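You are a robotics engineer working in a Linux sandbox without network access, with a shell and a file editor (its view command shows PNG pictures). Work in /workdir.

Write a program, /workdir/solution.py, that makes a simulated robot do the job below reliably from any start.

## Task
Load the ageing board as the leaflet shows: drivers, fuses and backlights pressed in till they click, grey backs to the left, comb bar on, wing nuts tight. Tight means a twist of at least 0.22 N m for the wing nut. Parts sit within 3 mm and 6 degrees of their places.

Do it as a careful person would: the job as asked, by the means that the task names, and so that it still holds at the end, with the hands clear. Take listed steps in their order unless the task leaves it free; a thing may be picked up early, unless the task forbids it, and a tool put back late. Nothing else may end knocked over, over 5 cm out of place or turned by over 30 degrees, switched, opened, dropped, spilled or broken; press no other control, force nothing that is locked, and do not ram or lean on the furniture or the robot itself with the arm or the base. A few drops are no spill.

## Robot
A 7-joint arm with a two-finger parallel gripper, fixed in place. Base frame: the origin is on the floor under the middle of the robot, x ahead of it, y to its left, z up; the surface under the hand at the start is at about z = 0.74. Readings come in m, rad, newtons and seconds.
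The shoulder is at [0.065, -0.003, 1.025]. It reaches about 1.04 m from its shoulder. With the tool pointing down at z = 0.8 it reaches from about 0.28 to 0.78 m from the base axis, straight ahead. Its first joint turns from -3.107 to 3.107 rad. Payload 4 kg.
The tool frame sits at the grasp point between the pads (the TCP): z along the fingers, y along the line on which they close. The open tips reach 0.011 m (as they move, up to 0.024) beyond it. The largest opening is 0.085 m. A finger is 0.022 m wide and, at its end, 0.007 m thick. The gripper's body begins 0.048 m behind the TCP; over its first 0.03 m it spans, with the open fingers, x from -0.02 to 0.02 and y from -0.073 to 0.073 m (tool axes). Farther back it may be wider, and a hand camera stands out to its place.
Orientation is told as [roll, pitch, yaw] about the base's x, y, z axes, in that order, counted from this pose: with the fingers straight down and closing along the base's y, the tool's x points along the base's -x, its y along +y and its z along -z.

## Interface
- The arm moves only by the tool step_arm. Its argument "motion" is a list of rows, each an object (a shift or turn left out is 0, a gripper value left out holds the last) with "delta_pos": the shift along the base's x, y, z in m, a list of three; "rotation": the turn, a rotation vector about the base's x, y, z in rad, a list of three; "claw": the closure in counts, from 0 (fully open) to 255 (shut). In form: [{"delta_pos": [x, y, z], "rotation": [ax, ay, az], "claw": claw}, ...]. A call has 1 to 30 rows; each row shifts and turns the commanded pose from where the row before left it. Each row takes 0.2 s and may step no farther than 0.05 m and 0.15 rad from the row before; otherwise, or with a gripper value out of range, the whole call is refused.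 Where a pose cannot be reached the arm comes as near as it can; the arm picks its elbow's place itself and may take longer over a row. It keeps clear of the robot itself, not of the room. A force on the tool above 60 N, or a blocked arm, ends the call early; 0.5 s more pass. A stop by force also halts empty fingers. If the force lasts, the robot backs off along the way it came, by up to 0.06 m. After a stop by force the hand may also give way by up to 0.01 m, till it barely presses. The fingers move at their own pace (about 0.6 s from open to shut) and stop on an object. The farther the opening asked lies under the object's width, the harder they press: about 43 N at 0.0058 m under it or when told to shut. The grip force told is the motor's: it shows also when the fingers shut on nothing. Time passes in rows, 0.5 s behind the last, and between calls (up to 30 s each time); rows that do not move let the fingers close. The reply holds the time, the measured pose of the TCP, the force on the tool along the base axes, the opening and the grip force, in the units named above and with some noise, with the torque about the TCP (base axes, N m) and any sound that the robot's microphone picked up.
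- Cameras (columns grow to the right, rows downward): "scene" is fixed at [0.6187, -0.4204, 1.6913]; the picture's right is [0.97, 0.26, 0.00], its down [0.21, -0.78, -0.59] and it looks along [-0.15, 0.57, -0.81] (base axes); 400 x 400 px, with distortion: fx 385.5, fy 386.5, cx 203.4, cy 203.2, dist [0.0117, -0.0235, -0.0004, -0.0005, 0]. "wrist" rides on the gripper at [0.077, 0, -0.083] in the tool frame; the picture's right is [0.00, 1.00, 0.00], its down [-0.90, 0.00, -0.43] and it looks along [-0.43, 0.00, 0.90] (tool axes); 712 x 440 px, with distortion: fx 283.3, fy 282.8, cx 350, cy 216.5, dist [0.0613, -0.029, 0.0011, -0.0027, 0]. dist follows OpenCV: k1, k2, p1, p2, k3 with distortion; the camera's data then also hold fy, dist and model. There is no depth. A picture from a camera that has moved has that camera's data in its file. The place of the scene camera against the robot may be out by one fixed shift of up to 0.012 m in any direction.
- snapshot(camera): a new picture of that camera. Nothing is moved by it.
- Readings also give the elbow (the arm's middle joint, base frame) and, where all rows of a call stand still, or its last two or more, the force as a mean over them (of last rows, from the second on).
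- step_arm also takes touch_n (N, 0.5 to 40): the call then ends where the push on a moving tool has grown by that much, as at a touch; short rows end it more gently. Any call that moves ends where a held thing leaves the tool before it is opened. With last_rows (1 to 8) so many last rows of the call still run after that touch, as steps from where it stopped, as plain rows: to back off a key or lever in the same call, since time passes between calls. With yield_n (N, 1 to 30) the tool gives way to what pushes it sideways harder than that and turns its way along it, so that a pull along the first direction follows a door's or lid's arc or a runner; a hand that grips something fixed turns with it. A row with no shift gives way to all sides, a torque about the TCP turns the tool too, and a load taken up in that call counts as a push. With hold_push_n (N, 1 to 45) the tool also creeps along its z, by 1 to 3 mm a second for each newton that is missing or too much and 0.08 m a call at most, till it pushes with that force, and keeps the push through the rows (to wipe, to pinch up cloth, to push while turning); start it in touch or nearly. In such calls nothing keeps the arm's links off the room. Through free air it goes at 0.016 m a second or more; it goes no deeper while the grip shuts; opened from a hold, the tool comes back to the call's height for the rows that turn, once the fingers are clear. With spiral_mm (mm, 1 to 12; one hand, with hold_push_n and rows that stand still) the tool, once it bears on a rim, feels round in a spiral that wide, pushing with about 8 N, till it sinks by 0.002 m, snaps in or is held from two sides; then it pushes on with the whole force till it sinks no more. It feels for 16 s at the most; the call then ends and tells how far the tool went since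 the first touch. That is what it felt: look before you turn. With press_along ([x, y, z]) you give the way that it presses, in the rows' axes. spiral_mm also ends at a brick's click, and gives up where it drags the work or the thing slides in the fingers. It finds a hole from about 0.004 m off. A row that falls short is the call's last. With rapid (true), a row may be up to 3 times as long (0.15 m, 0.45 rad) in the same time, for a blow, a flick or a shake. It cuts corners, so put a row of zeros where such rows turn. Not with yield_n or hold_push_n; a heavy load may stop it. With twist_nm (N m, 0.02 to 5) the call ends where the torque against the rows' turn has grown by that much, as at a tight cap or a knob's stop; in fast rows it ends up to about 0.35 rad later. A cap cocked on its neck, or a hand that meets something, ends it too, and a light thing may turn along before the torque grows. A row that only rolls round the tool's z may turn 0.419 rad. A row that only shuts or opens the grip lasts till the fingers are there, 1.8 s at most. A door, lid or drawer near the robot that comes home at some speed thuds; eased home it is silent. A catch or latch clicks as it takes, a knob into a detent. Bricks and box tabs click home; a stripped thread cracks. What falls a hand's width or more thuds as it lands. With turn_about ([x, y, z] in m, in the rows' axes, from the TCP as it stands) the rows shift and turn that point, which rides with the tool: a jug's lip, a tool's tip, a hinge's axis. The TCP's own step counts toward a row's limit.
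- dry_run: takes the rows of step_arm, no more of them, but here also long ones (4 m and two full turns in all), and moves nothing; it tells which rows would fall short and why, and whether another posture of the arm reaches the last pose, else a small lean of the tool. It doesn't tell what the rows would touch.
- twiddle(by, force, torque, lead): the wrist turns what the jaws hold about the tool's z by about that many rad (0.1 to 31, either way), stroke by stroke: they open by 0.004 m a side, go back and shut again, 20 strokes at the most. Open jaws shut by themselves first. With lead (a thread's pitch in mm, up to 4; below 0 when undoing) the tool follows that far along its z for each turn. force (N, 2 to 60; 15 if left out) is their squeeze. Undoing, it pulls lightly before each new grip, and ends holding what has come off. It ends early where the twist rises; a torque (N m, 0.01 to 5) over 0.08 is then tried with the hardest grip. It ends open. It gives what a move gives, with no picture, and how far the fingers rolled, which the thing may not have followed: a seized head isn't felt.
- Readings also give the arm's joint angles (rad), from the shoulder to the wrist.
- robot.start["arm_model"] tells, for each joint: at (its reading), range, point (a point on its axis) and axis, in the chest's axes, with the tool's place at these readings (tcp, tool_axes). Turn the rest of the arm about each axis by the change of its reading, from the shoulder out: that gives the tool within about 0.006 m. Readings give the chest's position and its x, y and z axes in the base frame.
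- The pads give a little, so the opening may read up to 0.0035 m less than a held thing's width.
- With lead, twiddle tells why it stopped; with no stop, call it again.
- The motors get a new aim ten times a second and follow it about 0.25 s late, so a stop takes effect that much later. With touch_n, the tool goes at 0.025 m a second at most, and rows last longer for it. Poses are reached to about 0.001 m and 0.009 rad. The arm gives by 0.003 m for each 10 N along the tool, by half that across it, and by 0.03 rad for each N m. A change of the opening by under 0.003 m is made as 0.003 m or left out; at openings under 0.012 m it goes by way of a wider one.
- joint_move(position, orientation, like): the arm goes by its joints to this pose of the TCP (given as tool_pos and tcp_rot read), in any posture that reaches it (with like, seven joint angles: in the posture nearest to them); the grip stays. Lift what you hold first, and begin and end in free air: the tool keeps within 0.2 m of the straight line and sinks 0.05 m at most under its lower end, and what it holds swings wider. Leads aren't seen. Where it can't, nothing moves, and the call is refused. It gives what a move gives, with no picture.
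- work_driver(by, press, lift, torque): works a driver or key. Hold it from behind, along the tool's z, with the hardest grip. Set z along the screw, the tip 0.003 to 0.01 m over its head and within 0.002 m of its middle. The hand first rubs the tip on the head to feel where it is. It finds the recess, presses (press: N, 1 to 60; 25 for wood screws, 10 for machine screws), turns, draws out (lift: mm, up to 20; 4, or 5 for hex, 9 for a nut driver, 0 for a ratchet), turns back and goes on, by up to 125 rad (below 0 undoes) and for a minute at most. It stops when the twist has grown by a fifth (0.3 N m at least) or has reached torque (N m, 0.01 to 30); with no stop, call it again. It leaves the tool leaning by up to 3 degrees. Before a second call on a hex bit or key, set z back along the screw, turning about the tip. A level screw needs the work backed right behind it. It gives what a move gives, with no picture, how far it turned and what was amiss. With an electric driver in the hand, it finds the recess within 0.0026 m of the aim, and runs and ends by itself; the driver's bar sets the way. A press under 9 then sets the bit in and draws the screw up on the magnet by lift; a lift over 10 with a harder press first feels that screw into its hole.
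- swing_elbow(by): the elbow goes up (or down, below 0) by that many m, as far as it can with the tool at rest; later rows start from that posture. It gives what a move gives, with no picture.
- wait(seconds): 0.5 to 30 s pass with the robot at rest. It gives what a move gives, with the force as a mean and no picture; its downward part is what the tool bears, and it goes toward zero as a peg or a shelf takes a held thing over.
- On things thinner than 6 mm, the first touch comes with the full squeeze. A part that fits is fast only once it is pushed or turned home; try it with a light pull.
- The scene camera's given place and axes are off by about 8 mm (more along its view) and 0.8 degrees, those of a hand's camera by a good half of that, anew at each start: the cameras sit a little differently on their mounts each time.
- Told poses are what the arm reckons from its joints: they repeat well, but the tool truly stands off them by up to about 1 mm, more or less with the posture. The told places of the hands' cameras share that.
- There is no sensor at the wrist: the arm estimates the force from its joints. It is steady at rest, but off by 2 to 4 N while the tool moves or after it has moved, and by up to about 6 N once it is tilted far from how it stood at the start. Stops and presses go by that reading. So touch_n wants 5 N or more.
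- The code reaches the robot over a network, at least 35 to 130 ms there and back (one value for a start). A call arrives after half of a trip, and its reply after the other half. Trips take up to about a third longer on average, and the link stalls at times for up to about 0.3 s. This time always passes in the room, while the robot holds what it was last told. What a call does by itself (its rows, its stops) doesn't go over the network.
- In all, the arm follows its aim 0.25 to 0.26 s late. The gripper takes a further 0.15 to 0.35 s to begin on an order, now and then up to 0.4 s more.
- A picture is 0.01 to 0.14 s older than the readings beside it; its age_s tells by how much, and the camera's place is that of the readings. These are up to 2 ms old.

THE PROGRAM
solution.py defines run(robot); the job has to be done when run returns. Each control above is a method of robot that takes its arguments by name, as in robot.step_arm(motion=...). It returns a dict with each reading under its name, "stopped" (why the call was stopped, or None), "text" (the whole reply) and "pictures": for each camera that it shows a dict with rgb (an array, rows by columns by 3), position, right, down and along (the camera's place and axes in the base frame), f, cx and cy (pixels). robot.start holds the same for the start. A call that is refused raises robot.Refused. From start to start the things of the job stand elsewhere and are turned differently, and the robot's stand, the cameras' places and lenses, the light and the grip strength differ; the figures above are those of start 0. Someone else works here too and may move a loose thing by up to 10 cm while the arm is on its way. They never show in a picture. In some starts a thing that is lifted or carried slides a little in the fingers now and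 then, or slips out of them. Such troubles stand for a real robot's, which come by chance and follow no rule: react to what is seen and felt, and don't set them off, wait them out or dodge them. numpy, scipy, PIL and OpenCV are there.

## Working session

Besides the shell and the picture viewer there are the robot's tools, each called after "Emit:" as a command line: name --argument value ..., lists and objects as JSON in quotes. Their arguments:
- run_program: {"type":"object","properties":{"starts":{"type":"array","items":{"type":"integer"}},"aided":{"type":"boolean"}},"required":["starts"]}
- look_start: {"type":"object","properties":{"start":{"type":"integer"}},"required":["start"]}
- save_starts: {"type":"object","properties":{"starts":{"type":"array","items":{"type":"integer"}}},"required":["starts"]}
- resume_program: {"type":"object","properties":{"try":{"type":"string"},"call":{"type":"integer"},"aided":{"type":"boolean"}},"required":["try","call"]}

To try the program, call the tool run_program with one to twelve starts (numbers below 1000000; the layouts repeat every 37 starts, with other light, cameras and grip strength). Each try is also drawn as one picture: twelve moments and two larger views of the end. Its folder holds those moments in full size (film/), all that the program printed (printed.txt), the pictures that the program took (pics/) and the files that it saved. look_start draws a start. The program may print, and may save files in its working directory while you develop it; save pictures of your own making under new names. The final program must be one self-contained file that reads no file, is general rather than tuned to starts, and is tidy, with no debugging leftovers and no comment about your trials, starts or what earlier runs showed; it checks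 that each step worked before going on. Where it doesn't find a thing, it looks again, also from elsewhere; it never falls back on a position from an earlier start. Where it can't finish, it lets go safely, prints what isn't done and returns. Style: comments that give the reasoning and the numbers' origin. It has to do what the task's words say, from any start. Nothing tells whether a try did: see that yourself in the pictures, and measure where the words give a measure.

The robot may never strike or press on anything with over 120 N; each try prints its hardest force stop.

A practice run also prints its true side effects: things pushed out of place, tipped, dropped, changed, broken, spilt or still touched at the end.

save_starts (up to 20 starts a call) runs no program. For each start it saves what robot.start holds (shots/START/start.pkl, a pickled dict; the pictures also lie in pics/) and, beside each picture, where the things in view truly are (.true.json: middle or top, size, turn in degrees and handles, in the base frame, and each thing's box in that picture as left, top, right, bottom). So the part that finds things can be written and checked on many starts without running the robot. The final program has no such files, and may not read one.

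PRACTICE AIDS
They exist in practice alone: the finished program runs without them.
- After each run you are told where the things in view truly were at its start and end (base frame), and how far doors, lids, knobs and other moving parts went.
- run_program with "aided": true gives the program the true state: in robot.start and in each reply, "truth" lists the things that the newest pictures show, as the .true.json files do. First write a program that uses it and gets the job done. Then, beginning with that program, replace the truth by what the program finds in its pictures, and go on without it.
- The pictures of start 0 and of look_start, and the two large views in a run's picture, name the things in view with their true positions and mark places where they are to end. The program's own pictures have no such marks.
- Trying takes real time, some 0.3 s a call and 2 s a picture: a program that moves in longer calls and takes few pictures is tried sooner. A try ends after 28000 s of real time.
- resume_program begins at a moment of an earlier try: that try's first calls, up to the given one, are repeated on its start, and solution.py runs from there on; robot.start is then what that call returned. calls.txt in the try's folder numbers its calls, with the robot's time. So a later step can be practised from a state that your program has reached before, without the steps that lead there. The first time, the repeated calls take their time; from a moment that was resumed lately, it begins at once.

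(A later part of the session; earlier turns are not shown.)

```bash
cd /workdir && cat src/60_plan.py src/70_eyes.py
```

```text
# ---------------------------------------------------------------- ways and grasps

HOVER = 0.035       # the hand takes its last picture this far over a grasp


class Mover:
    """Takes the hand, and what it holds, from pose to pose without touching anything."""

    def __init__(self, arm, bench):
        self.arm, self.bench = arm, bench

    def possible(self, pose, hand, obstacles, strain=0.6):
        """Whether the arm reaches the pose without much strain, and it and `hand` are clear there."""
        kinematics = self.arm.kinematics
        return (kinematics.strain(pose.p, pose.R) < strain
                and not (hand.at(pose) + kinematics.forearm(pose)).meets(obstacles))

    def way(self, start, goal, hand, strain=2.5):
        """The lowest sweep from over the start to over the goal that keeps 12 mm from everything.
        Nothing overhangs, so the way straight up from a clear pose is clear too."""
        obstacles = self.bench.obstacles(margin=0).grown(12 * MM)
        for height in (0, 0.07, 0.11, 0.15, 0.2, 0.26, 0.33, 0.4):
            poses = sweep(*(p.raised(max(0, self.bench.table + height - p.p[2])) for p in (start, goal)))
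            if (not any(hand.at(p).meets(obstacles) for p in poses)
                    and (not strain or all(self.possible(p, hand, obstacles, strain) for p in poses[::-2]))):
                return poses
        return None

    def unwind(self):
        """Goes by the joints into an easy posture, high over everything. With the hand leaning
        50 degrees out there the wrist is nearly straight, so it can flip back without a wide swing."""
        arm, out = self.arm, level(self.arm.aim.p)
        with contextlib.suppress(Trouble):      # a twisted arm may not get all the way
            arm.move(arm.aim.raised(max(0, self.bench.table + 0.35 - arm.aim.p[2])))
        pose = Pose(0.7 * out + UP * (self.bench.table + 0.42), hand_axes(out, 50 * DEG))
        arm.joint_move(pose, arm.joints)
        arm.joint_move(pose, arm.kinematics.angles(pose.p, pose.R))

    def go(self, goal, opening=None, load=Boxes.around()):
        arm = self.arm
        arm.raise_elbow()
        if arm.twisted:
            self.unwind()
        hand = hand_boxes(arm.width) + hand_boxes(opening or arm.width) + load
        # If there is no direct way, the hand goes by way of an easy pose half way round. On the way
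        # there the strain only gets less.
        out = level(level(arm.aim.p) + level(goal.p))
        easy = Pose(0.48 * out + UP * (self.bench.table + 0.3), hand_axes(out))
        ways = [self.way(arm.aim, goal, hand)]
        if ways[0] is None:
            ways = [self.way(arm.aim, easy, hand, strain=None), self.way(easy, goal, hand)]
        if None in ways:
            raise Trouble("there is no clear way for the hand")
        # Each leg is a call of its own, since the arm cuts corners within a call.
        for way in ways:
            if way[0].p[2] > arm.aim.p[2] + MM:
                arm.move(way[0])
            for leg in np.array_split(np.arange(1, len(way)), (len(way) + 10) // 12):
                arm.move(*(way[k] for k in leg), opening=opening)
                arm.raise_elbow()
        if arm.aim.p[2] > goal.p[2] + 2 * MM:
            arm.move(goal, step=0.03)

    def rise(self):
        """Draws the fingers up from where they are, by more than the deepest holder's 25 mm."""
        self.arm.move(backed(self.arm.aim, HOVER), step=0.013)

    def touch(self, place, scope, part=None):
        """Lowers the shut finger tips onto a place (a pose) of the part, from `scope` above to `scope`
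        below it. Returns how far above it they met something."""
        tools = [Pose(place.p + UP * tip_reach(0), hand_axes(side)) for side in (place.y, -place.y, place.x, -place.x)]
        for tool in sorted(tools, key=lambda t: self.arm.kinematics.strain(t.p, t.R)):
            if self.possible(tool.raised(2 * MM), hand_boxes(MM), self.bench.obstacles(but=part)):
                self.go(tool.raised(scope + 0.01), MM)
                return self.arm.lower(tool.p[2] - scope, 7) - scope
        raise Trouble("there is no room for the finger tips")


# hand: the tool's pose in the part's frame. axis: the part's direction that closing turns square to
# the pads. opening: of the fingers before and after the grip. depth: how far inside its rim the
# worse pad bears on the part.
Grasp = namedtuple("Grasp", "cost hand axis width opening depth")
LEANS = np.arange(-40, 66, 5) * DEG     # with more the camera (below 0) or the wrist would touch the table
SHIFTS = [(aside, up) for aside in (0, -4, 4, -8, 8, -12, 12) for up in (0, 2.5, 5)] + [(0, 8), (-6, 8), (6, 8)]


def closing_lines(kind, pose, axis):
    """The lines to close along for a grip, each with the part's direction that ends up on it, and
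    how far the part is askew then. A slight tilt is ignored. A part with thin edges that has
    rolled over onto one of them is also taken with level fingers, and friction holds it askew."""
    for own in np.unique(np.round([s * twin.R @ axis for twin in kind.twins for s in (1, -1)], 6) + 0.0, axis=0):
        y = pose.R @ own
        if abs(y[2]) < np.sin(50 * DEG):
            yield y if abs(y[2]) > 0.08 else level(y), own, 0
        if axis is EX and kind in (NUT, CARD) and 0.08 < abs(y[2]) < 0.5:
            yield level(y), level(y) @ pose.R, y[2]


def pad_depth(kind, faces, hand, width):
    """How far inside its rim the worse pad bears on its face of the part. It is 0 if that is
    under 1.5 mm, where a pad rides over the edge, or if more of the hand touches the part."""
    seen, boxes = hand.inv(), hand_boxes(width)
    depth = min(np.minimum(11 * MM - np.abs(x), tip_reach(width) - z).max(initial=0)
                for x, _, z in (seen(face).T for face in faces))
    part = kind.boxes.at(seen)
    bad = depth < 1.5 * MM or boxes[:8].grown(-0.7 * MM * EY).meets(part) or boxes[8:].meets(part.grown(2 * MM))
    return 0 if bad else depth


def grasps_of(kind, pose, floor, grips, shifts):
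    """The grasps of a part that lies in this pose on a top at the height `floor`: each grip at
    each lean, and shifted aside and upwards by each pair of `shifts` (mm)."""
    for rank, (axis, thickness, point, bite) in enumerate(grips):
        centre = pose(point)
        bite = min(bite, centre[2] - floor - 0.6 * MM)
        for y, square, skew in closing_lines(kind, pose, axis):
            width = np.ptp(kind.corners @ square) if skew else thickness
            faces = [kind.shell[np.abs((kind.shell - point) @ square - side * width) < 0.7 * MM] for side in (0.5, -0.5)]
            for lean in LEANS:
                R = hand_axes(np.cross(y, -UP), lean)
                R = turn(turn_onto(R[:, 1], y)) @ R
                # A leaning pad (22 mm wide) holds with its lower corner, which goes `bite` deep.
                sin = abs(np.sin(lean))
                x = max(0, 11 * MM - bite * sin) * min(1, 2 * sin)
                reach = (bite - (11 * MM - x) * sin) / np.cos(lean)
                tool = pose_with(R, [-np.sign(lean) * x, 0, tip_reach(width) - reach], centre)
                ways = np.array([level(np.cross(y, UP)), rising(tool)]) * MM
                for aside, up in shifts:
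                    hand = pose.inv() @ tool.shifted([aside, up] @ ways)
                    depth = pad_depth(kind, faces, hand, width)
                    if depth:
                        cost = 0.8 * min(rank, 2) + 4 * skew ** 2 + (3.5 * MM / depth) ** 2 + 0.08 * (abs(aside) + up)
                        yield Grasp(cost, hand, square, width, max(width + 5.5 * MM, 14 * MM), depth)


@functools.cache
def resting_grasps(kind, way):
    return list(grasps_of(kind, kind.resting(kind.lies[way], np.zeros(3)), 0, kind.grips, SHIFTS[:15]))


class Planner:
    """Finds how to take a part and where to put it, so that it gets to its slot in the end.

    The fingers close along a level line, and the hand leans about that line. A part that lies
    on its side is taken with a lean one way and stood up with a lean the other way. If that
    cannot be done in one go, the part is first put on a free spot or in an empty holder.
    """

    REGRASP = 1.5       # the cost of one more grasp; a hand that leans by 70 degrees costs as much

    def __init__(self, mover, part, home):
        self.mover, self.bench, self.part, self.kind, self.home = mover, mover.bench, part, part.kind, home
        self.obstacles = self.bench.obstacles(but=part)

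    def works(self, grasp, pose):
        """Whether the hand can be in this grasp of the part at this pose, and can rise from there."""
        tool, hand = pose @ grasp.hand, hand_boxes(grasp.opening) + hand_boxes(grasp.width)
        return (self.mover.possible(tool, hand, self.obstacles)
                and not hand.at(backed(tool, 0.015)).meets(self.obstacles)
                and self.mover.possible(backed(tool, 0.035).raised(0.065), hand, self.obstacles, 1.5))

    def efforts(self, grasps, poses):
        """For each pose of the part and each grasp a quick figure that is least with the fingers down
        and the arm at ease; infinite if it is out of the question."""
        axes, points = np.array([g.hand.R for g in grasps]), np.array([g.hand.p for g in grasps])
        corners = np.array([g.hand(hand_boxes(g.opening)[[0, 4, 9, 10]].corners().reshape(-1, 3)) for g in grasps])
        efforts = np.full((len(poses), len(grasps)), np.inf)
        for row, pose in zip(efforts, poses):
            x, y, z = (pose.R[2] @ axes).T
            lean = np.arctan2(x, -z)
            k = np.flatnonzero((np.abs(y) < 0.77) & (np.abs(lean - LEANS.mean()) < 58 * DEG))
            k = k[(corners[k] @ pose.R[2]).min(1) + pose.p[2] > self.bench.table]
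            if len(k):
                strain = self.mover.arm.kinematics.strain(pose(points[k]), pose.R @ axes[k])
                row[k] = np.where(strain < 0.6, lean[k] ** 2 + 8 * y[k] ** 2 + 2 * strain, np.inf)
        return efforts

    def stages(self):
        """Where the part can be put in between: the pose it then rests in, the number of that way
        of lying, and the poses to let it go in, each with a cost."""
        kind = self.kind
        for spot, (way, rest) in itertools.product(self.bench.free_spots(self.part), enumerate(kind.rests)):
            upright = rest[2, 2] > 0.99
            # A nut tips over only at 44 degrees, so it falls onto its foot from 28; on its side it may roll.
            tilts = {0: 0} if kind is not NUT else {0: 0, 15: 0.2, 28: 0.6} if upright else {0: 1.5}
            for yaw in range(0, 360 // len(kind.twins) if upright else 360, 30):
                R = turn(UP * (bearing(spot) + yaw * DEG)) @ rest
                yield kind.resting(R, spot), way, [(kind.resting(R @ turn(EX * tilt * DEG), spot), cost)
                                                   for tilt, cost in {**tilts, **{-t: c for t, c in tilts.items()}}.items()]
        for pose in self.bench.empty_holders(self.part):
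            yield pose, len(kind.lies) - 1, [(pose, 0.5)]

    def search(self, own, stages):
        """The cheapest way home by the stages: its cost, its first grasp and the pose that this leads to.
        The costs are the quick figures; only the grasps of the way that looks best are tested in full."""
        kind, home = self.kind, len(stages) + 1
        sets = [own] + [resting_grasps(kind, way) for way in range(len(kind.lies) * bool(stages))]
        grasps, owner = sum(sets, []), np.repeat(np.arange(len(sets)), [len(s) for s in sets])
        starts = [self.part.pose] + [rest for rest, _, _ in stages]
        take = self.efforts(grasps, starts) + [g.cost for g in grasps]
        take[owner != np.array([[0]] + [[way + 1] for _, way, _ in stages])] = np.inf
        # Each end is a pose to take the part to, the number of the start that follows, and a cost.
        ends = [(self.home @ twin, home, 0) for twin in kind.twins]
        ends += [(pose @ twin, k + 1, cost + self.REGRASP) for k, (_, _, releases) in enumerate(stages)
                 for pose, cost in releases for twin in kind.twins]
        # As a last resort a part that is propped up goes to a free spot as it is, and lies down there.
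        ends += [(kind.resting(turn(UP * yaw * DEG) @ starts[0].R, spot).raised(4 * MM), home, 15)
                 for spot in (self.bench.free_spots(self.part) if stages else ()) for yaw in range(0, 360, 60)]
        poses, following, costs = zip(*ends)
        leave = self.efforts(grasps, poses) + np.array(costs)[:, None]
        leave[:len(kind.twins), [-g.hand.z[2] < np.cos(kind.slant) for g in grasps]] = np.inf
        works = functools.cache(lambda g, pose: self.works(grasps[g], pose))
        while True:
            value = np.append(np.full(home, np.inf), 0)
            for _ in range(4 if stages else 1):
                onward = leave + value[list(following), None]
                value[:home] = (take + onward.min(0)).min(1)
            if value[0] == np.inf:
                return np.inf, None, None
            start, steps = 0, []
            while start != home and len(steps) < 4:
                best = (take[start] + onward.min(0)).argmin()
                end = onward[:, best].argmin()
                # Each grasp between these two poses that is found wanting is struck out.
                for g in np.argsort(take[start] + leave[end]):
                    if np.isinf(take[start, g] + leave[end, g]):
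                        break
                    if not works(g, starts[start]):
                        take[start, g] = np.inf
                    elif not works(g, poses[end]):
                        leave[end, g] = np.inf
                    else:
                        break
                steps.append(np.isfinite(take[start, best] + leave[end, best]) and (grasps[best], poses[end]))
                start = following[end]
            if all(steps):
                return value[0], *steps[0]

    def plan(self, chance):
        """The next grasp and the pose to take the part to, or None. The search widens till it finds
        a cheap way. `chance` (0 or more) shuffles the grasps' order by that much, so that a grasp
        that has failed is not tried for ever."""
        kind, pose, floor = self.kind, self.part.pose, self.bench.under(self.part.middle)[2]
        for grips, shifts, staged, cheap in ((kind.grips, SHIFTS[:2], False, 2.5), (kind.grips, SHIFTS, True, 9),
                                             (kind.grips + kind.spare_grips, SHIFTS, True, np.inf)):
            own = [grasp._replace(cost=grasp.cost + chance * np.random.random())
                   for grasp in grasps_of(kind, pose, floor, grips, shifts) if self.works(grasp, pose)]
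            cost, grasp, end = self.search(own, list(self.stages()) if staged else []) if own else (np.inf,) * 3
            if cost < cheap:
                wide = grasp._replace(opening=max(grasp.opening, grasp.width + 10 * MM))
                return wide if self.works(wide, pose) and self.works(wide, end) else grasp, end
        return None


# ---------------------------------------------------------------- looking

class Eyes:
    """Takes pictures with the hand camera, and finds and measures things in them."""

    # Sight lines in the tool frame that pass the open fingers: one for a single picture, and three
    # that are about 45 degrees apart for measuring in depth.
    AHEAD = [unit([-0.2, 0, 1])]
    TRIPLE = [unit([0.05, 0.45, 1]), unit([-0.5, 0, 1]), unit([0.05, -0.45, 1])]
    # Points to look at (board frame) that cover the table as far as the arm reaches.
    SURVEY = [(-0.3, -0.12), (-0.5, 0), (-0.25, 0.1), (0, 0.1), (0, -0.12), (0.22, -0.12), (0.22, 0.12),
              (0.42, 0.12), (0.42, -0.12)]

    def __init__(self, mover):
        self.mover, self.arm, self.bench = mover, mover.arm, mover.bench
        self.mount, self.gain = Pose(), np.ones(3)

    def shoot(self):
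        """A picture, balanced by the table top: exposure and colour cast change between pictures."""
        picture = self.arm.robot.snapshot(camera="wrist")["pictures"]["wrist"]
        colours = np.asarray(picture["rgb"], float)[::3, ::3, :3].reshape(-1, 3)
        r, g, b = (colours * self.gain).T
        teal = (g > 1.5 * r) & (b > 0.72 * g) & (b < 1.1 * g) & (g > 25)
        if teal.mean() > 0.04:
            self.gain = TABLE_COLOUR / np.median(colours[teal], axis=0)
        return View(picture, hand_boxes(self.arm.width)[:9].at(self.arm.pose), self.gain, self.mount)

    def viewpoints(self, point, lines, heights, sides=(0, 40, -40, 80, -80, 120, -120),
                   leans=(15, 25, 35, 45, 5, -10), part=None):
        """Poses, all turned alike, from which the camera sees the point along each of the lines.
        Poses with something else in the way are taken only if there are no others."""
        obstacles, hand = self.bench.obstacles(margin=0).grown(12 * MM), hand_boxes(FULL_OPEN)
        screens = self.bench.known(but=part).grown(6 * MM) if self.bench.leaflet else Boxes.around()
        screens = screens[screens.p[:, 2] + screens.extent()[:, 2] > point[2] + 0.04].planes()
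        for hidden, height, side, lean in itertools.product((0, 1, 3), heights, sides, leans):
            R = hand_axes(heading(bearing(point) + side * DEG), lean * DEG)
            eyes = [point + sight * height / sight[2] for sight in lines @ R.T]
            poses = [pose_with(R, CAMERA, eye) for eye in eyes]
            if (sum(blocked(eye, point[None], screens)[0] for eye in eyes) <= hidden
                    and all(self.mover.possible(pose, hand, obstacles) for pose in poses)):
                return poses
        return []

    def look(self, point, lines, heights, **options):
        views = []
        for pose in self.viewpoints(point, lines, heights, **options):
            with contextlib.suppress(Trouble):      # the other pictures may do
                self.mover.go(pose, FULL_OPEN)
                views.append(self.shoot())
        return views

    def scan(self, height, shift=(0, 0)):
        """Pictures from all over the table."""
        return [view for x, y in self.SURVEY for view in
                self.look(self.bench.board([x + shift[0], y + shift[1], -0.02]), self.AHEAD, [height, 0.42])]

    def map_table(self, views):
        self.bench.map_specks(views, flat_pose(self.bench.board.p, bearing(self.bench.board.x)), 0.7, 0.4)

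    def feel_board(self):
        """Pictures can hardly tell a lower board from a camera that sits lower on the hand, so the
        board's height is taken from a light touch on a bare part of it."""
        bench = self.bench
        rise = self.mover.touch(bench.board @ flat_pose(mm(0, -15, 0)), 6 * MM)
        self.mover.rise()
        if abs(rise) < 5 * MM:
            bench.board = bench.board.raised(rise)
        return abs(rise) < 5 * MM

    def survey(self):
        """Finds the fixtures, calibrates the camera on the board, and maps the loose things."""
        arm, bench = self.arm, self.bench
        arm.move(arm.aim.raised(max(0, bench.table + 0.4 - arm.aim.p[2])), opening=FULL_OPEN)
        high, = self.viewpoints(np.array([0.55, 0.1, bench.table]), self.AHEAD, [0.55])
        arm.joint_move(high, arm.kinematics.angles(high.p, high.R))
        views = [self.shoot()]
        others = [(0.5, -0.3), (0.35, 0.45), (0.6, 0.2)]
        while not bench.find_board(views[-1:]):
            if not others:
                raise Trouble("the board was not found")
            views += self.look(np.array([*others.pop(), bench.table]), self.AHEAD, [0.5])
        views += self.scan(0.42)
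        if not bench.find_surroundings(views):
            bench.leaflet = None
            views += self.scan(0.48, (-0.1, 0.05))
            if not bench.find_surroundings(views):
                raise Trouble("the parts' holders were not found")
        bench.take_stock(views)
        # The camera's seat shows only between views in which the hand is turned very differently.
        for side, leans in ((-90, (45, 35, 25)), (-90, (-10, 0)), (0, (20,)), (90, (-10, 0)), (90, (45, 35, 25))):
            sides = [(bearing(bench.board.y) - bearing(bench.board.p)) / DEG + side]
            views += self.look(bench.board.p, self.AHEAD, [0.22, 0.26, 0.3], sides=sides, leans=leans)
        self.mount = bench.calibrate(views, 5)
        bench.take_stock(views)
        if self.feel_board():
            self.mount = bench.calibrate(views, 0.02)
        bench.fit_surroundings(views, (8, 5, 3, 2))
        bench.take_stock(views)
        self.map_table(views)

    # Loose parts.

    def match(self, views, images, part, guesses, heap=()):
        """Fits the part's model from each guess, and narrows the guesses down. Returns the best pose
        and its score: the share of its outline that lies on edges, less what the evidence in
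        `images` speaks against it, and less a little for specks of the heap that it leaves unexplained."""
        kind, screens = part.kind, self.bench.known(but=part)
        screens = screens[span(screens.p - guesses[0].p) < 0.25]

        def judged(guess, shift, swing, reaches):
            pose, score = fit_pose(views, kind.model, guess, shift, swing, reaches, kind.middle,
                                   screens=screens, spacing=max(3, 60 * kind.radius))
            # The true pose has a support of 0 (a nut, with its hole) to 1; edges of other things give -0.3 or less.
            score -= np.interp(self.bench.support(views, images, part, pose), (-0.5, -0.1, 0.5), (0.5, 0.1, 0))
            if len(heap):
                score -= 0.5 * (1 - kind.boxes.at(pose).grown(5 * MM).holds(heap + 7 * MM * UP).mean())
            return score, pose

        for keep, *freedom in ((10, (5, 5, 2), (4, 4, 8), (9, 5)), (3, (2, 2, 2), (6, 6, 5), (5, 4, 3)),
                               (1, (1, 1, 1), (3, 3, 3), (3, 2))):
            fits = sorted((judged(guess, *freedom) for guess in guesses), key=lambda f: -f[0])[:keep]
            guesses = [pose for _, pose in fits]
        # That a part lies flat tells its height and tilt better than the pictures do.
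        flat = self.bench.laid_flat(kind, guesses[0])
        if flat:
            score, pose = judged(flat, (1.5, 1.5, 0.05), (0.05, 0.05, 2), (4, 3, 2))
            if score > fits[0][0] - 0.1:
                return max(score, fits[0][0]), pose
        return fits[0]

    def sightings(self, views, part, point):
        """What the views may show at the point, as (score, pose, part); the quickest tests come first."""
        bench, size = self.bench, part.kind.radius + 0.07
        images = functools.cache(lambda some: [bench.evidence(view, some) for view in views])
        if part.likely and span(part.likely(part.kind.middle) - point) < 0.01:
            yield *self.match(views, images(part), part, [part.likely]), part
        # Any of the missing parts, lying flat on a heap of specks of its colour.
        bench.map_specks(views, flat_pose(point), size, size)
        for other in {(p.kind, p.colour): p for p in [*bench.parts, part] if p.pose is None}.values():
            for heap in [h for h in bench.heaps(other) if span(h.mean(0) - point) < other.kind.radius + 0.01][:1]:
                long_way = bearing(np.linalg.eigh(np.cov(heap[:, :2].T))[1][:, 1])
                guesses = other.kind.lying(bench.under(heap.mean(0)), long_way)
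                yield *self.match(views, images(other), other, guesses, heap), other
        # The part itself, further off or propped up on something.
        guesses = bench.tumbled(views, images(part), part, point)[:120]
        if guesses:
            flat = part.kind.lying(bench.under(guesses[0](part.kind.middle)), bearing(guesses[0].z))
            yield *self.match(views, images(part), part, flat + guesses), part

    def examine(self, part, point):
        """Looks closely at a point where the part may be, and enters whichever missing part is there."""
        heights = np.array([0.17, 0.21, 0.26, 0.32]) + max(0, part.kind.radius - 0.09)
        views, best = self.look(point, self.TRIPLE, heights, part=part), (0,)
        for score, pose, other in self.sightings(views, part, point) if views else ():
            if other.kind is DRIVER and lamp_colour(colour_at(views, pose([DRIVER.middle]))) != other.colour:
                continue
            best = max(best, (score, other, pose), key=lambda sighting: sighting[0])
            if score > 0.78:
                break
        # The right model scores 0.6 to 1; a wrong one mostly under 0.45.
        if best[0] > 0.5:
            self.bench.enter(*best[1:])

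    def find(self, part):
        """Looks for a part: where it is likely to be, at specks of its colour, and then, from
        nearer and from other places, over the whole table again."""
        if part.likely:
            self.examine(part, part.likely(part.kind.middle))
        for height, shift in ((None, None), (0.36, (0.03, 0.03)), (0.28, (-0.06, -0.03)), (0.28, (0.1, 0.08))):
            if part.pose is None and height:
                self.map_table(self.scan(height, shift))
            tried = []
            while part.pose is None and len(tried) < 6:
                points = [heap.mean(0) for heap in self.bench.heaps(part)]
                points = [p for p in points if all(span(p - t) > 0.015 for t in tried)]
                if not points:
                    break
                tried.append(points[0])
                self.examine(part, points[0] + 7 * MM * UP)
        return part.pose is not None

    # Measuring from one picture.

    def refit(self, view, part):
        """The part's pose and the share of its outline that the view bears out. One picture tells
        little about depth and tilt, so these are held to what is known; only in its holder may a
        part lean either way on its foot."""
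        pivot, axes, swing, leans = part.kind.middle, np.eye(3), (0.3, 0.3, 0.7), (0,)
        if part.kind.play and not part.measured:
            pivot, axes, swing, leans = np.zeros(3), part.pose.R, (part.kind.play / 2, 0.1, 1), (0, -1, 1)
        return max((fit_pose([view], part.kind.model, part.pose @ Pose(R=turn(EX * lean * part.kind.play * DEG)),
                             (1.5, 1.5, 0.4), swing, (8, 5, 3, 2), pivot, axes, screens=self.bench.known(but=part))
                    for lean in leans), key=lambda f: f[1])

    def confirm(self, part):
        """Whether a part that has just been let go is seen in its pose: from here, or on a closer look."""
        pose, part.measured = part.pose, True
        if self.refit(self.shoot(), part)[1] > 0.4:
            return True
        part.doubt(pose)
        return self.find(part) and np.linalg.norm(part.middle - pose(part.kind.middle)) < 3 * MM

    def board_near(self, view, slot, load):
        """The board's pose as it looks from here. This takes out the arm's own error, which is up
        to 1 mm and changes with its posture."""
        bench = self.bench
        screens = Boxes.join([load] + [p.kind.boxes.at(p.pose) for p in bench.parts if p.pose])
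        pose, share = fit_pose([view], BOARD.model, bench.board, (1, 1, 0.5), (0.05, 0.05, 0.15), (5, 3, 2),
                               slot.pose.p * [1, 1, 0], screens=screens, spacing=5)
        return pose if share > 0.4 else bench.board

    def in_hand(self, view, kind, held, first, pressed=False):
        """The held part's pose in the tool frame. It can have slid down between the pads at any time
        since it was taken with the tool at `first`. Only a press can also have pushed it up, or turned
        it between them. The greater the change, the better it has to fit the picture."""
        if kind is BAR:     # its ends are out of view, and its sides alone tell nothing new
            return held
        tool = self.arm.pose
        ups = [rising(tool), tool.R @ first.R.T @ rising(first)]
        ups = [*ups, unit(sum(ups))] if ups[0] @ ups[1] < 0.9 else ups[:1]
        slides = [(0, UP)] + list(itertools.product((3, 6, 9), ups)) + [(-3, ups[0]), (-6, ups[0])] * pressed
        pads, fits = tool([0, 0, tip_reach(self.arm.width) - 5 * MM]), [(0.3, tool @ held)]
        for (slid, up), turned in itertools.product(slides, (0, -7, 7, -14, 14) if pressed else (0,)):
            guess = (tool @ held).shifted(-slid * MM * up).turned(tool.y * turned * DEG, pads)
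            pose, share = fit_pose([view], kind.model, guess, (0.8, 0.3, 0.8), (0.4, 2 if turned else 0.8, 0.3),
                                   (4, 3, 2), guess.inv()(pads), tool.R)
            fits.append((share - 0.04 * (slid != 0) - 0.01 * abs(slid) - 0.15 * (turned != 0) - 0.005 * abs(turned), pose))
        return tool.inv() @ max(fits, key=lambda f: f[0])[1]
```

```bash
cd /workdir && cat src/80_job.py; cat exp/dbg.py exp/drop.py
```

```text
# ---------------------------------------------------------------- the job

class Job:
    CLEAR = 0.016       # a held part's foot is this far over its socket or stud for the last picture

    def __init__(self, robot):
        self.arm, self.bench = Arm(robot), Bench()
        self.mover = Mover(self.arm, self.bench)
        self.eyes = Eyes(self.mover)
        self.undone = ["the whole job"]
        # The part in the hand, its grasp, its pose in the tool frame, and where it came from.
        self.part = self.grasp = self.held = self.origin = None

    # Taking and leaving parts.

    def pick(self, part, grasp):
        arm, kind = self.arm, part.kind
        for _ in range(2):
            hover = backed(part.pose @ grasp.hand, HOVER)
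            # The bar's place along its length shows only at an end, so the camera goes over one.
            aside = hover.shifted(level(hover.x) * 0.075).raised(0.02)
            if kind is BAR and self.mover.possible(aside, hand_boxes(grasp.opening), self.bench.obstacles()):
                hover = aside
            self.mover.go(hover, grasp.opening)
            pose, share = self.eyes.refit(self.eyes.shoot(), part)
            if share < 0.35:
                raise Trouble(f"the {kind.name} is not where it was")
            moved, part.pose = np.linalg.norm(pose(kind.middle) - part.middle), pose
            if moved < 3 * MM:
                break
        tool = part.pose @ grasp.hand
        if span(backed(tool, HOVER).p - arm.aim.p) > 0.01:
            self.mover.go(backed(tool, HOVER))
        arm.move(backed(tool, HOVER - 0.01))
        # For a thin part that lies flat every tenth of a mm counts, so the tips go down till they touch.
        gap = hand_boxes(grasp.opening)[:8].at(tool).corners()[..., 2].min() - self.bench.under(part.middle)[2]
        further = gap + 2 * MM if gap < 3 * MM and grasp.depth < 6 * MM else 0
        if arm.lower(tool.p[2] - further, 7 if further else 12, rising(tool)) > further + 2.5 * MM:
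            raise Trouble(f"something keeps the fingers off the {kind.name}")
        arm.grip(0)
        # Closing centres the part between the pads and squares it to them.
        held = arm.pose.inv() @ part.pose
        centre = held(grasp.hand([0, 0, tip_reach(grasp.width)]))
        held = held.turned(turn_onto(held.R @ grasp.axis, EY), centre).shifted(-EY * centre[1])
        self.part, self.grasp, self.held, self.origin = part, grasp, held, part.pose
        part.doubt(part.pose)
        self.check_grip()
        self.mover.rise()
        self.check_grip()

    def check_grip(self):
        if abs(self.arm.width - self.grasp.width) > min(2.5 * MM, self.grasp.width / 2):
            raise Trouble(f"the {self.part.kind.name} is not in the fingers as it should be")

    def carry(self, pose):
        """Brings the held part to the pose."""
        self.mover.go(pose @ self.held.inv(), load=self.part.kind.boxes.at(self.held).grown(2 * MM))
        self.check_grip()

    def let_go(self, pose):
        """Opens the fingers and lifts them off the part, which is now at the pose."""
        self.arm.ease_off()
        self.arm.grip(self.grasp.opening)
        self.part.pose, self.part = pose, None
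        self.mover.rise()

    def sink(self, tool, slack, spiral=3):
        """Lowers the held part till it rests. Where it catches more than `slack` over the tool's
        pose, on the top of a stud or on the shoulder under its thread, it feels round for the hole."""
        above = np.inf
        while True:
            before, above = above, self.arm.lower(tool.p[2] - 4 * MM, 7) - 4 * MM
            self.check_grip()
            if above < slack or above > before - 2 * MM:
                return above < slack
            self.arm.press(10, spiral_mm=spiral)

    def check_hold(self, pressed=False):
        """Takes a picture, and reads from it how the part now sits in the hand."""
        view = self.eyes.shoot()
        self.held = self.eyes.in_hand(view, self.part.kind, self.held, self.origin @ self.grasp.hand, pressed)
        return view

    def set_down(self, pose):
        """Puts the held part down at the pose, by feel. A holder's mouth can be 25 mm above that."""
        part = self.part
        self.carry(pose.raised(0.04))
        self.check_hold()
        tool = pose @ self.held.inv()
        self.arm.move(tool.raised(0.032))
        self.sink(tool, 4 * MM)
        self.let_go(pose)
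        part.doubt(pose)

    def recover(self, part):
        """Frees the hand after a trouble. A part that it still holds goes back where it came from."""
        arm, bench = self.arm, self.bench
        arm.ease_off()
        if self.part:
            arm.grip(0)
            now = arm.pose @ self.held
            lifted = np.linalg.norm(now.p - self.origin.p) > 5 * MM
            if lifted and arm.width > 1.5 * MM:
                self.grasp = self.grasp._replace(width=arm.width, opening=max(self.grasp.opening, arm.width + 6 * MM))
                return self.set_down(self.origin)
            part.doubt(part.kind.resting(now.R, bench.under(now(part.kind.middle))) if lifted else self.origin)
            self.part = None
            arm.grip(max(self.grasp.opening, arm.width + 6 * MM))
        elif part.pose:
            part.doubt(part.pose)
        self.mover.rise()

    # Fitting parts.

    def line_up(self, slot, home, pressed):
        """Holds the part just over its slot, by a picture of both. Returns the tool's pose for the
        part's being home."""
        self.carry(home.raised(slot.depth + self.CLEAR))
        view = self.check_hold(pressed)
        board = self.eyes.board_near(view, slot, slot.kind.boxes.at(self.arm.pose @ self.held))
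        tool = board @ self.bench.board.inv() @ home @ self.held.inv()
        self.arm.move(tool.raised(slot.depth + self.CLEAR / 2))
        return tool

    def enter(self, tool, slot):
        """Lowers the part into its socket or onto its stud; if it lands on the rim, it feels round.
        Returns whether it got past the rim."""
        arm, rim = self.arm, tool.p[2] + slot.depth - 0.8 * MM
        arm.lower(max(tool.p[2], rim - 9 * MM), 8)
        self.check_grip()
        if arm.pose.p[2] > rim:
            arm.press(12, spiral_mm=3)
        return arm.pose.p[2] < rim

    def plug(self, tool, slot):
        """Presses harder step by step till the part clicks; the last time it feels round first, in case
        the part stands on the rim after all. Returns whether the part is in its socket, clicked or not."""
        self.enter(tool, slot)
        for force, options in ((20, {}), (30, {}), (36, {"spiral_mm": 4})):
            self.check_grip()
            self.arm.press(force, **options)
            if self.clicked():
                return True
            off = self.arm.pose.p - tool.p
            if span(off) > 4 * MM or off[2] < -4 * MM:      # beside the socket, or the part turns in the grip
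                return False
        return off[2] < slot.depth - 0.8 * MM

    def clicked(self):
        return "snap" in self.arm.sounds or "click" in self.arm.sounds

    def push_home(self, part):
        """Above 36 N a part slides in the grip, so a stiffer one is pushed with the shut finger tips.
        They go on pushing only while they stay on its top."""
        arm, top = self.arm, part.pose @ flat_pose(UP * part.kind.corners[:, 2].max())
        self.mover.touch(top, 8 * MM, part)
        for force in (38, 45, None):
            off = arm.pose.p - top.p - UP * tip_reach(0)
            if self.clicked() or span(off) > 3 * MM or off[2] < -1.5 * MM:
                break
            if force:
                arm.press(force)
            else:       # 45 N is the most that can be asked for, and may be 6 N less in truth
                arm.rows(arm.path([arm.aim.raised(-7 * arm.GIVE)], MM) + [arm.STILL] * 3)
        arm.aim = arm.pose
        self.mover.rise()

    def slide_on(self, tool, slot):
        """A tube or the bar goes down the studs till it rests."""
        if not self.sink(tool, 12 * MM):     # the part may have slid in the grip by 6 mm, and the bar catch 5 mm up
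            return False
        if slot.kind is BAR:
            # One end may still sit on a stud's shoulder, 3 mm high; a wiggle under a light push frees it.
            wiggle = [self.arm.aim.nudged([*mm(1.5 * np.sin(t), 1.5 * np.sin(1.5 * t), 0), 0, 0, 0.012 * np.sin(2.5 * t)])
                      for t in np.linspace(0, 4 * np.pi, 29)[1:]]
            self.arm.press(5, self.arm.path(wiggle))
            self.arm.press(10)
        return True

    def start_thread(self, tool, slot):
        """Gives the nut its first turn as it is held, with a light push, as far as the wrist goes."""
        if not self.enter(tool, slot):
            return False
        self.arm.press(6, self.arm.roll_rows(min(-2.6 - self.arm.joints[6], 0), 0.14))
        return True

    def run_down(self, nut, home):
        """Screws the nut down in half turns till it is tight. The pads take its 16 mm hub, with the
        wings between them so that it cannot slip; opened to 48 mm they pass round the wings."""
        arm, hub, wide = self.arm, 16 * MM, 48 * MM
        last = bearing(home.p) - 60 * DEG       # the hand's yaw at the end of each stroke
        height, stroke = nut.pose.p[2] - home.p[2], (bearing(nut.pose.x) - last - 0.1) % np.pi + 0.1
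        for count in range(24):     # about 12 are needed
            height -= PITCH * stroke / (2 * np.pi)
            tool = Pose(home.p + UP * (max(height, 0) + 3.5 * MM + tip_reach(hub)), hand_axes(heading(last + stroke)))
            if count:
                arm.roll(np.pi, 0.4)
            else:
                self.mover.go(tool.raised(0.025), wide)
            arm.move(tool, step=0.015)
            arm.grip(0)
            try:
                if abs(arm.width - hub) > 3 * MM:
                    raise Trouble("the wing nut is not on its stud")
                while (left := wrap(stance(arm.aim)[0] - last - 1) + 1) > 0.05:
                    if arm.roll(-left, twist_nm=0.3) and self.tighten():
                        return
            finally:
                arm.grip(wide)
            stroke = wrap(stance(arm.aim)[0] - last) + np.pi
        raise Trouble("the wing nut does not get tight")

    def tighten(self):
        """Turns on in small steps and reads the twist at rest after each. A reading is off by up to
        0.15 N m, so the mean of three has to reach twice the 0.22 N m that count as tight."""
        arm, twists = self.arm, []
        for _ in range(25):
            arm.rows(arm.roll_rows(-0.04, 0.05) + [arm.STILL] * 2)
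            twists.append(arm.reply["wrist_torque"][2])
            if sum(twists[-3:]) / 3 > 2 * 0.22:
                return True
            if len(twists) >= 5 and sum(twists[-3:]) / 3 < 0.2:     # the stop was only noise
                break
        return False

    def insert(self, slot, home):
        """Gets the held part into its socket or onto its stud, and lets go of it."""
        arm = self.arm
        method = {TUBE: self.slide_on, BAR: self.slide_on, NUT: self.start_thread}.get(slot.kind, self.plug)
        for tries in range(3):
            tool = self.line_up(slot, home, tries > 0)
            if method(tool, slot):
                now = arm.pose @ self.held
                return self.let_go(Pose([*home.p[:2], now.p[2]], now.R) if slot.kind is NUT else home)
            arm.ease_off()
            arm.move(arm.aim.raised(tool.p[2] + slot.depth + self.CLEAR - arm.aim.p[2]), step=0.01)
        raise Trouble(f"the {slot.name} does not go in")

    def is_down(self, part, home):
        """Whether a part in its slot needs no more pushing. A shoulder or a backlight can hold an
        end of the bar up by 3 to 5 mm, which a touch beside each stud shows."""
        if part.kind is not BAR:
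            return self.clicked() or not part.kind.clicks
        heights = []
        for x in STUDS:
            heights.append(self.mover.touch(home @ flat_pose(mm(0.8 * x, 0, 14)), 8 * MM, part))
            self.mover.rise()
        return np.abs(heights).max() < 1.6 * MM

    def secure(self, part, slot, home):
        """Sees to it that a part in its slot is tight or all the way down, and is still there with the hand off it."""
        if part.kind is NUT:
            self.run_down(part, home)
            return self.mover.rise()
        if part.kind.clicks and not self.clicked():
            self.push_home(part)
        if not self.is_down(part, home):
            raise Trouble(f"the {slot.name} is not all the way down")
        if not self.eyes.confirm(part):
            raise Trouble(f"the {slot.name} has not stayed in its place")

    def advance(self, part, slot, chance):
        """Takes the part one step on its way to the slot. Returns whether it is there now."""
        home = self.bench.board @ slot.pose
        off = part.middle - home(part.kind.middle)
        inside = span(off) < 3 * MM and part.pose.tilt < 6 * DEG and off[2] < (slot.depth if part.kind is NUT else 3 * MM)
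        if not (inside and self.is_down(part, home)):
            step = Planner(self.mover, part, home).plan(chance)
            if step is None:
                raise Trouble(f"the {slot.name} cannot be gripped where it lies")
            grasp, goal = step
            self.arm.sounds = ""
            self.pick(part, grasp)
            if not np.allclose(goal.p, home.p):
                self.set_down(goal)
                return False
            self.insert(slot, goal)
        self.secure(part, slot, home)
        return True

    def load(self, slot):
        """Brings a part of the right kind and colour to the slot, starting afresh after each trouble."""
        spare = [p for p in self.bench.parts if (p.kind, p.colour, p.fitted) == (slot.kind, slot.colour, False)]
        if not spare:
            raise Trouble(f"there is no part for the {slot.name}")
        part, troubles, upset = min(spare, key=lambda p: p.pose is None), [], False
        self.arm.sounds = ""
        for _ in range(16):
            try:
                if upset:
                    self.recover(part)
                upset = False
                if part.pose is None and not self.eyes.find(part):
                    troubles.append(Trouble(f"the {slot.name} was not found"))
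                    break
                part.fitted = self.advance(part, slot, 0.5 * len(troubles))
                if part.fitted:
                    return
            except Trouble as trouble:
                troubles.append(trouble)
                upset = True
        raise troubles[-1] if troubles else Trouble(f"the {slot.name} takes too many regrasps")

    def work(self):
        self.eyes.survey()
        slots = leaflet_steps(self.bench.zone_colours)
        self.undone = [slot.name for slot in slots]
        for part in self.bench.parts:
            if part.pose is None:
                self.eyes.find(part)
        for slot in slots:
            self.load(slot)
            self.undone.remove(slot.name)

    def finish(self):
        """Puts back whatever is still held, and takes the hand up out of the way."""
        if self.part:
            self.recover(self.part)
        self.arm.move(self.arm.aim.raised(max(0, self.bench.table + 0.25 - self.arm.aim.p[2])))


def run(robot):
    job = Job(robot)
    for step in (job.work, job.finish):
        try:
            step()
        except Trouble as trouble:
            print(f"Stopped: {trouble}.")
    print("Not done: " + ", ".join(job.undone) if job.undone else "The board is loaded.")


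# ---- development logging (not part of the final program)
import pickle, time, traceback
np.set_printoptions(suppress=True, precision=2, linewidth=200)
_F=open('log.txt','w'); LOG=[]; _N=[0]; _T0=time.process_time(); JOB=[None]
def note(*a):
    print(*a,file=_F); _F.flush()
def pp(P): return 'None' if P is None else '%s %s'%(np.round(P.p*1e3,1),np.round(Rotation.from_matrix(P.R).as_euler('ZYX',degrees=True),1))
import warnings; warnings.filterwarnings('ignore',message='Gimbal')
def _st(o):
    if isinstance(o,Pose): return ('Pose',o.p,o.R)
    return o
_call=Arm.call
def _dbg(self,name,**a):
    s=_call(self,name,**a); r=self.reply; _N[0]+=1
    if name=='swing_elbow': note('    #%d swing q=%s'%(_N[0],self.joints)); return s
    known=('mean force','time_s','tool_pos','tcp_rot','contact_force','wrist_torque','width','grasp_force','joint angles','elbow','chest','joints allow')
    extra=[l[:200] for l in r['text'].split('\n') if not l.startswith(known+('stops so far',))]
    extra=[('touch' if 'changed by as much as was asked' in l else l) for l in extra]
    e=(self.pose.p-self.aim.p)*1e3; er=turn_between(self.aim.R,self.pose.R)/DEG
    note('    #%d %s%s t=%.0f p=%s e=%s er=%s F=%s Tz=%s w=%.1f'%(_N[0],len(a['motion']) if 'motion' in a else name,{k:v for k,v in a.items() if k not in('motion','position','orientation','like','press_along')} or '',r['time_s'],np.round(np.array(r['tool_pos'])*1e3,1),e.round(1),er.round(1),self.force,r['wrist_torque'][2],r['width']*1e3),extra or '')
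    return s
Arm.call=_dbg
class _Rob:
    def __init__(s,r): s._r=r
    def __getattr__(s,k): return getattr(s._r,k)
    def snapshot(s,**k):
        r=s._r.snapshot(**k); _N[0]+=1; s.truth=r.get('truth'); return r
_shoot=Eyes.shoot
def _sh(self):
    v=_shoot(self); v.n=_N[0]; v.truth=self.arm.robot.truth
    b=self.bench; j=JOB[0]
    LOG.append(dict(n=v.n,gain=self.gain,mount=_st(self.mount),tool=_st(self.arm.pose),width=self.arm.width,truth=v.truth,q=self.arm.reply['joint angles'],
        fix=[_st(x) for x in (b.board,b.plate,b.rack,b.leaflet)],table=b.table,rim=b.rim,zones=b.zone_colours,specks=(b.specks.astype('f4'),b.speck_colours.astype('i1')),
        parts=[(p.kind.name,p.colour,_st(p.pose),p.fitted) for p in b.parts],held=(j.part.kind.name,_st(j.held)) if j.part else None))
    note('    #%d picture'%v.n)
    return v
Eyes.shoot=_sh
WORD={'driver':'driver','fuse':'fuse','backlight':'backlight','spacer tube':'tube','comb bar':'comb','wing nut':'nut'}
def vs(view,kind,pose):
    ts=[t for t in (view.truth or []) if WORD[kind.name] in t['name']]
    if not ts or pose is None: return ''
    t=min(ts,key=lambda t:np.linalg.norm(np.array(t['centre'])-pose(kind.middle)))
    return 'TRUTH %s d=%s tilt %s/%.0f yaw %s'%(t['name'][:9],((np.array(t['centre'])-pose(kind.middle))*1e3).round(1),t['tilt'],pose.tilt/DEG,t['yaw'])
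def _wrap(cls,name,after=None,before=None):
    f=getattr(cls,name)
    def g(*a,**k):
        if before: note(before(*a,**k))
        t=time.process_time()
        try: r=f(*a,**k)
        except Trouble as e:
            note('  !! %s.%s: %r'%(cls.__name__,name,e)); raise
        if after: note(after(r,*a,**k),'(%.1fs)'%(time.process_time()-t))
        return r
    setattr(cls,name,g)
_wrap(Bench,'calibrate',lambda r,s,v,h:'CAL mount %s board %s'%(pp(r),pp(s.board)))
_wrap(Eyes,'survey',lambda r,s:'SURVEY %s specks %d cards %s'%([pp(s.bench.board.inv()@x) for x in (s.bench.plate,s.bench.rack,s.bench.leaflet)],len(s.bench.specks),[p.colour[0]+('' if p.pose.y@s.bench.board.x<0 else '!') for p in s.bench.parts if p.kind is CARD]))
_wrap(Eyes,'match',lambda r,s,v,im,p,g,h=():'  match #%d %s %s g=%d n=%d score %.2f %s %s'%(v[0].n,p.colour,p.kind.name,len(g),len(h),r[0],pp(r[1]),vs(v[-1],p.kind,r[1])))
_wrap(Eyes,'examine',before=lambda s,p,pt,*a,**k:'  examine for %s %s at %s'%(p.colour,p.kind.name,(pt*1e3).round()))
_wrap(Eyes,'refit',lambda r,s,v,p,*a,**k:'  refit #%d %s share %.2f moved %s rot %s %s'%(v.n,p.kind.name,r[1],((r[0](p.kind.middle)-p.middle)*1e3).round(1),(turn_between(p.pose.R,r[0].R)/DEG).round(1),vs(v,p.kind,r[0])))
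_wrap(Eyes,'board_near',lambda r,s,v,slot,l:'  board_near #%d d=%s'%(v.n,(((r@slot.pose).p-(s.bench.board@slot.pose).p)*1e3).round(1)))
_wrap(Eyes,'in_hand',lambda r,s,v,k,h,f,pr=False:'  in_hand #%d foot d(tool)=%s rot %s share %s %s'%(v.n,((r.p-h.p)*1e3).round(1),(turn_between(h.R,r.R)/DEG).round(1),'%.2f/%.2f'%(_SH[0],max(_SH)) if _SH else '',vs(v,k,s.arm.pose@r)),before=lambda *a:_SH.clear() or '    #in')
_SH=[]; _fp=fit_pose
def fit_pose(*a,**k):
    r=_fp(*a,**k); _SH.append(r[1]); return r
def _plan(r,s,ch):
    if r is None: return '  plan NONE %s'%pp(s.part.pose)
    g,end=r; ish=np.allclose(end.p,s.home.p); a=s.part.pose@g.hand; b=end@g.hand
    return '  plan %s w=%.0f/%.0f d=%.1f yaw %.0f lean %.0f roll %.0f -> %s yaw %.0f lean %.0f at %s tilt %.0f'%(s.kind.name,g.width*1e3,g.opening*1e3,g.depth*1e3,wrap(stance(a)[0]-bearing(a.p))/DEG,stance(a)[1]/DEG,np.arcsin(a.y[2])/DEG,'HOME' if ish else 'stage',wrap(stance(b)[0]-bearing(b.p))/DEG,stance(b)[1]/DEG,(end.p*1e3).round(),end.tilt/DEG)
_wrap(Planner,'plan',_plan)
_wrap(Job,'load',before=lambda s,slot:'== %s'%slot.name)
_wrap(Job,'pick'); _wrap(Job,'insert'); _wrap(Job,'secure'); _wrap(Mover,'go')
_wrap(Job,'line_up',lambda r,s,*a:'  line_up tool home %s'%(r.p*1e3).round(1))
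for _m in ('plug','slide_on','start_thread'): _wrap(Job,_m,lambda r,s,tool,slot:'  seat %s %s d=%s'%(slot.name,r,((s.arm.pose.p-tool.p)*1e3).round(1)))
_init=Job.__init__
def _ji(self,robot):
    _init(self,_Rob(robot)); JOB[0]=self
Job.__init__=_ji
_run=run
def run(robot):
    try: _run(robot)
    except Exception:
        note(traceback.format_exc()); print(traceback.format_exc()[-600:])
    note('END cpu %.0f'%(time.process_time()-_T0))
    pickle.dump(LOG,open('log.pkl','wb'))
_wrap(Eyes,'feel_board',lambda r,s:'FEEL %s %.1f'%(r,s.bench.board.p[2]*1e3))
_wrap(Job,'recover',lambda r,s,p:'  recovered likely %s'%pp(p.likely))
_wrap(Job,'set_down')
_wrap(Job,'tighten',lambda r,s:'  tighten %s'%r)
_wrap(Job,'push_home',lambda r,s,p:'  push_home %s'%s.clicked())
_load=Job.load
def _ld(self,slot):
    try: _load(self,slot)
    except Trouble as e:
        note('FAILED %s: %s'%(slot.name,e)); print('FAILED %s: %s'%(slot.name,e))
        _FAILS.append(1)
        if len(_FAILS)>3 or slot.kind in (TUBE,BAR): raise
        try: self.finish()
        except Trouble: pass
        for p in self.bench.parts:
            if (p.kind,p.colour,p.fitted)==(slot.kind,slot.colour,False) and p.likely is not None: p.fitted=True; break
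_FAILS=[]
Job.load=_ld
_wrap(Mover,'touch',lambda r,s,*a:'  touch %.1f'%(r*1e3))
_wrap(Mover,'unwind',before=lambda s:'  UNWIND %s'%s.arm.joints)
_wrap(Job,'sink',lambda r,s,tool,*a:'  sink %s d=%s'%(r,((s.arm.pose.p-tool.p)*1e3).round(1)))
# drop harness: lets go of the held part at a random moment, once in a slot
_DP=dict(driver=0.3,fuse=0.6,backlight=0.5,tube=0.6,bar=0.5,nut=0.5); _DS={'mode':None}
_rng=np.random.default_rng(int(time.time()*1000)%100000)
_ld2=Job.load
def _ld3(self,slot):
    _DS['mode']=_rng.choice(['lift','carry','carry']) if _rng.random()<_DP[slot.kind.name.split()[-1]] else None
    _DS['left']=None
    return _ld2(self,slot)
Job.load=_ld3
def _let(arm,rows):
    j=JOB[0]; rows=[dict(r) for r in rows]; k=max(0,len(rows)-3); rows[k]['claw']=arm.claw(max(arm.width+8*MM,14*MM))
    _rows(arm,rows+[arm.STILL]); note('  DROP %s at %s'%(_DS['mode'],((arm.pose@j.held).p*1e3).round())); _DS['mode']=None
    return 'harness: the held thing left the tool'
_rows=Arm.rows
def _rows2(self,rows,**o):
    j=JOB[0]
    if j.part and _DS['mode'] and not o:
        moving=[r for r in rows if np.any(r.get('delta_pos',0))]
        if _DS['mode']=='lift' and len(moving)>1: return _let(self,moving+[self.STILL]*2)
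        if _DS['mode']=='carry' and moving:
            if _DS['left'] is None: _DS['left']=int(_rng.integers(5,16))
            if _DS['left']<=len(moving): return _let(self,moving[:_DS['left']])
            _DS['left']-=len(moving)
    elif j.part and o: _DS['mode']=None
    return _rows(self,rows,**o)
Arm.rows=_rows2
```

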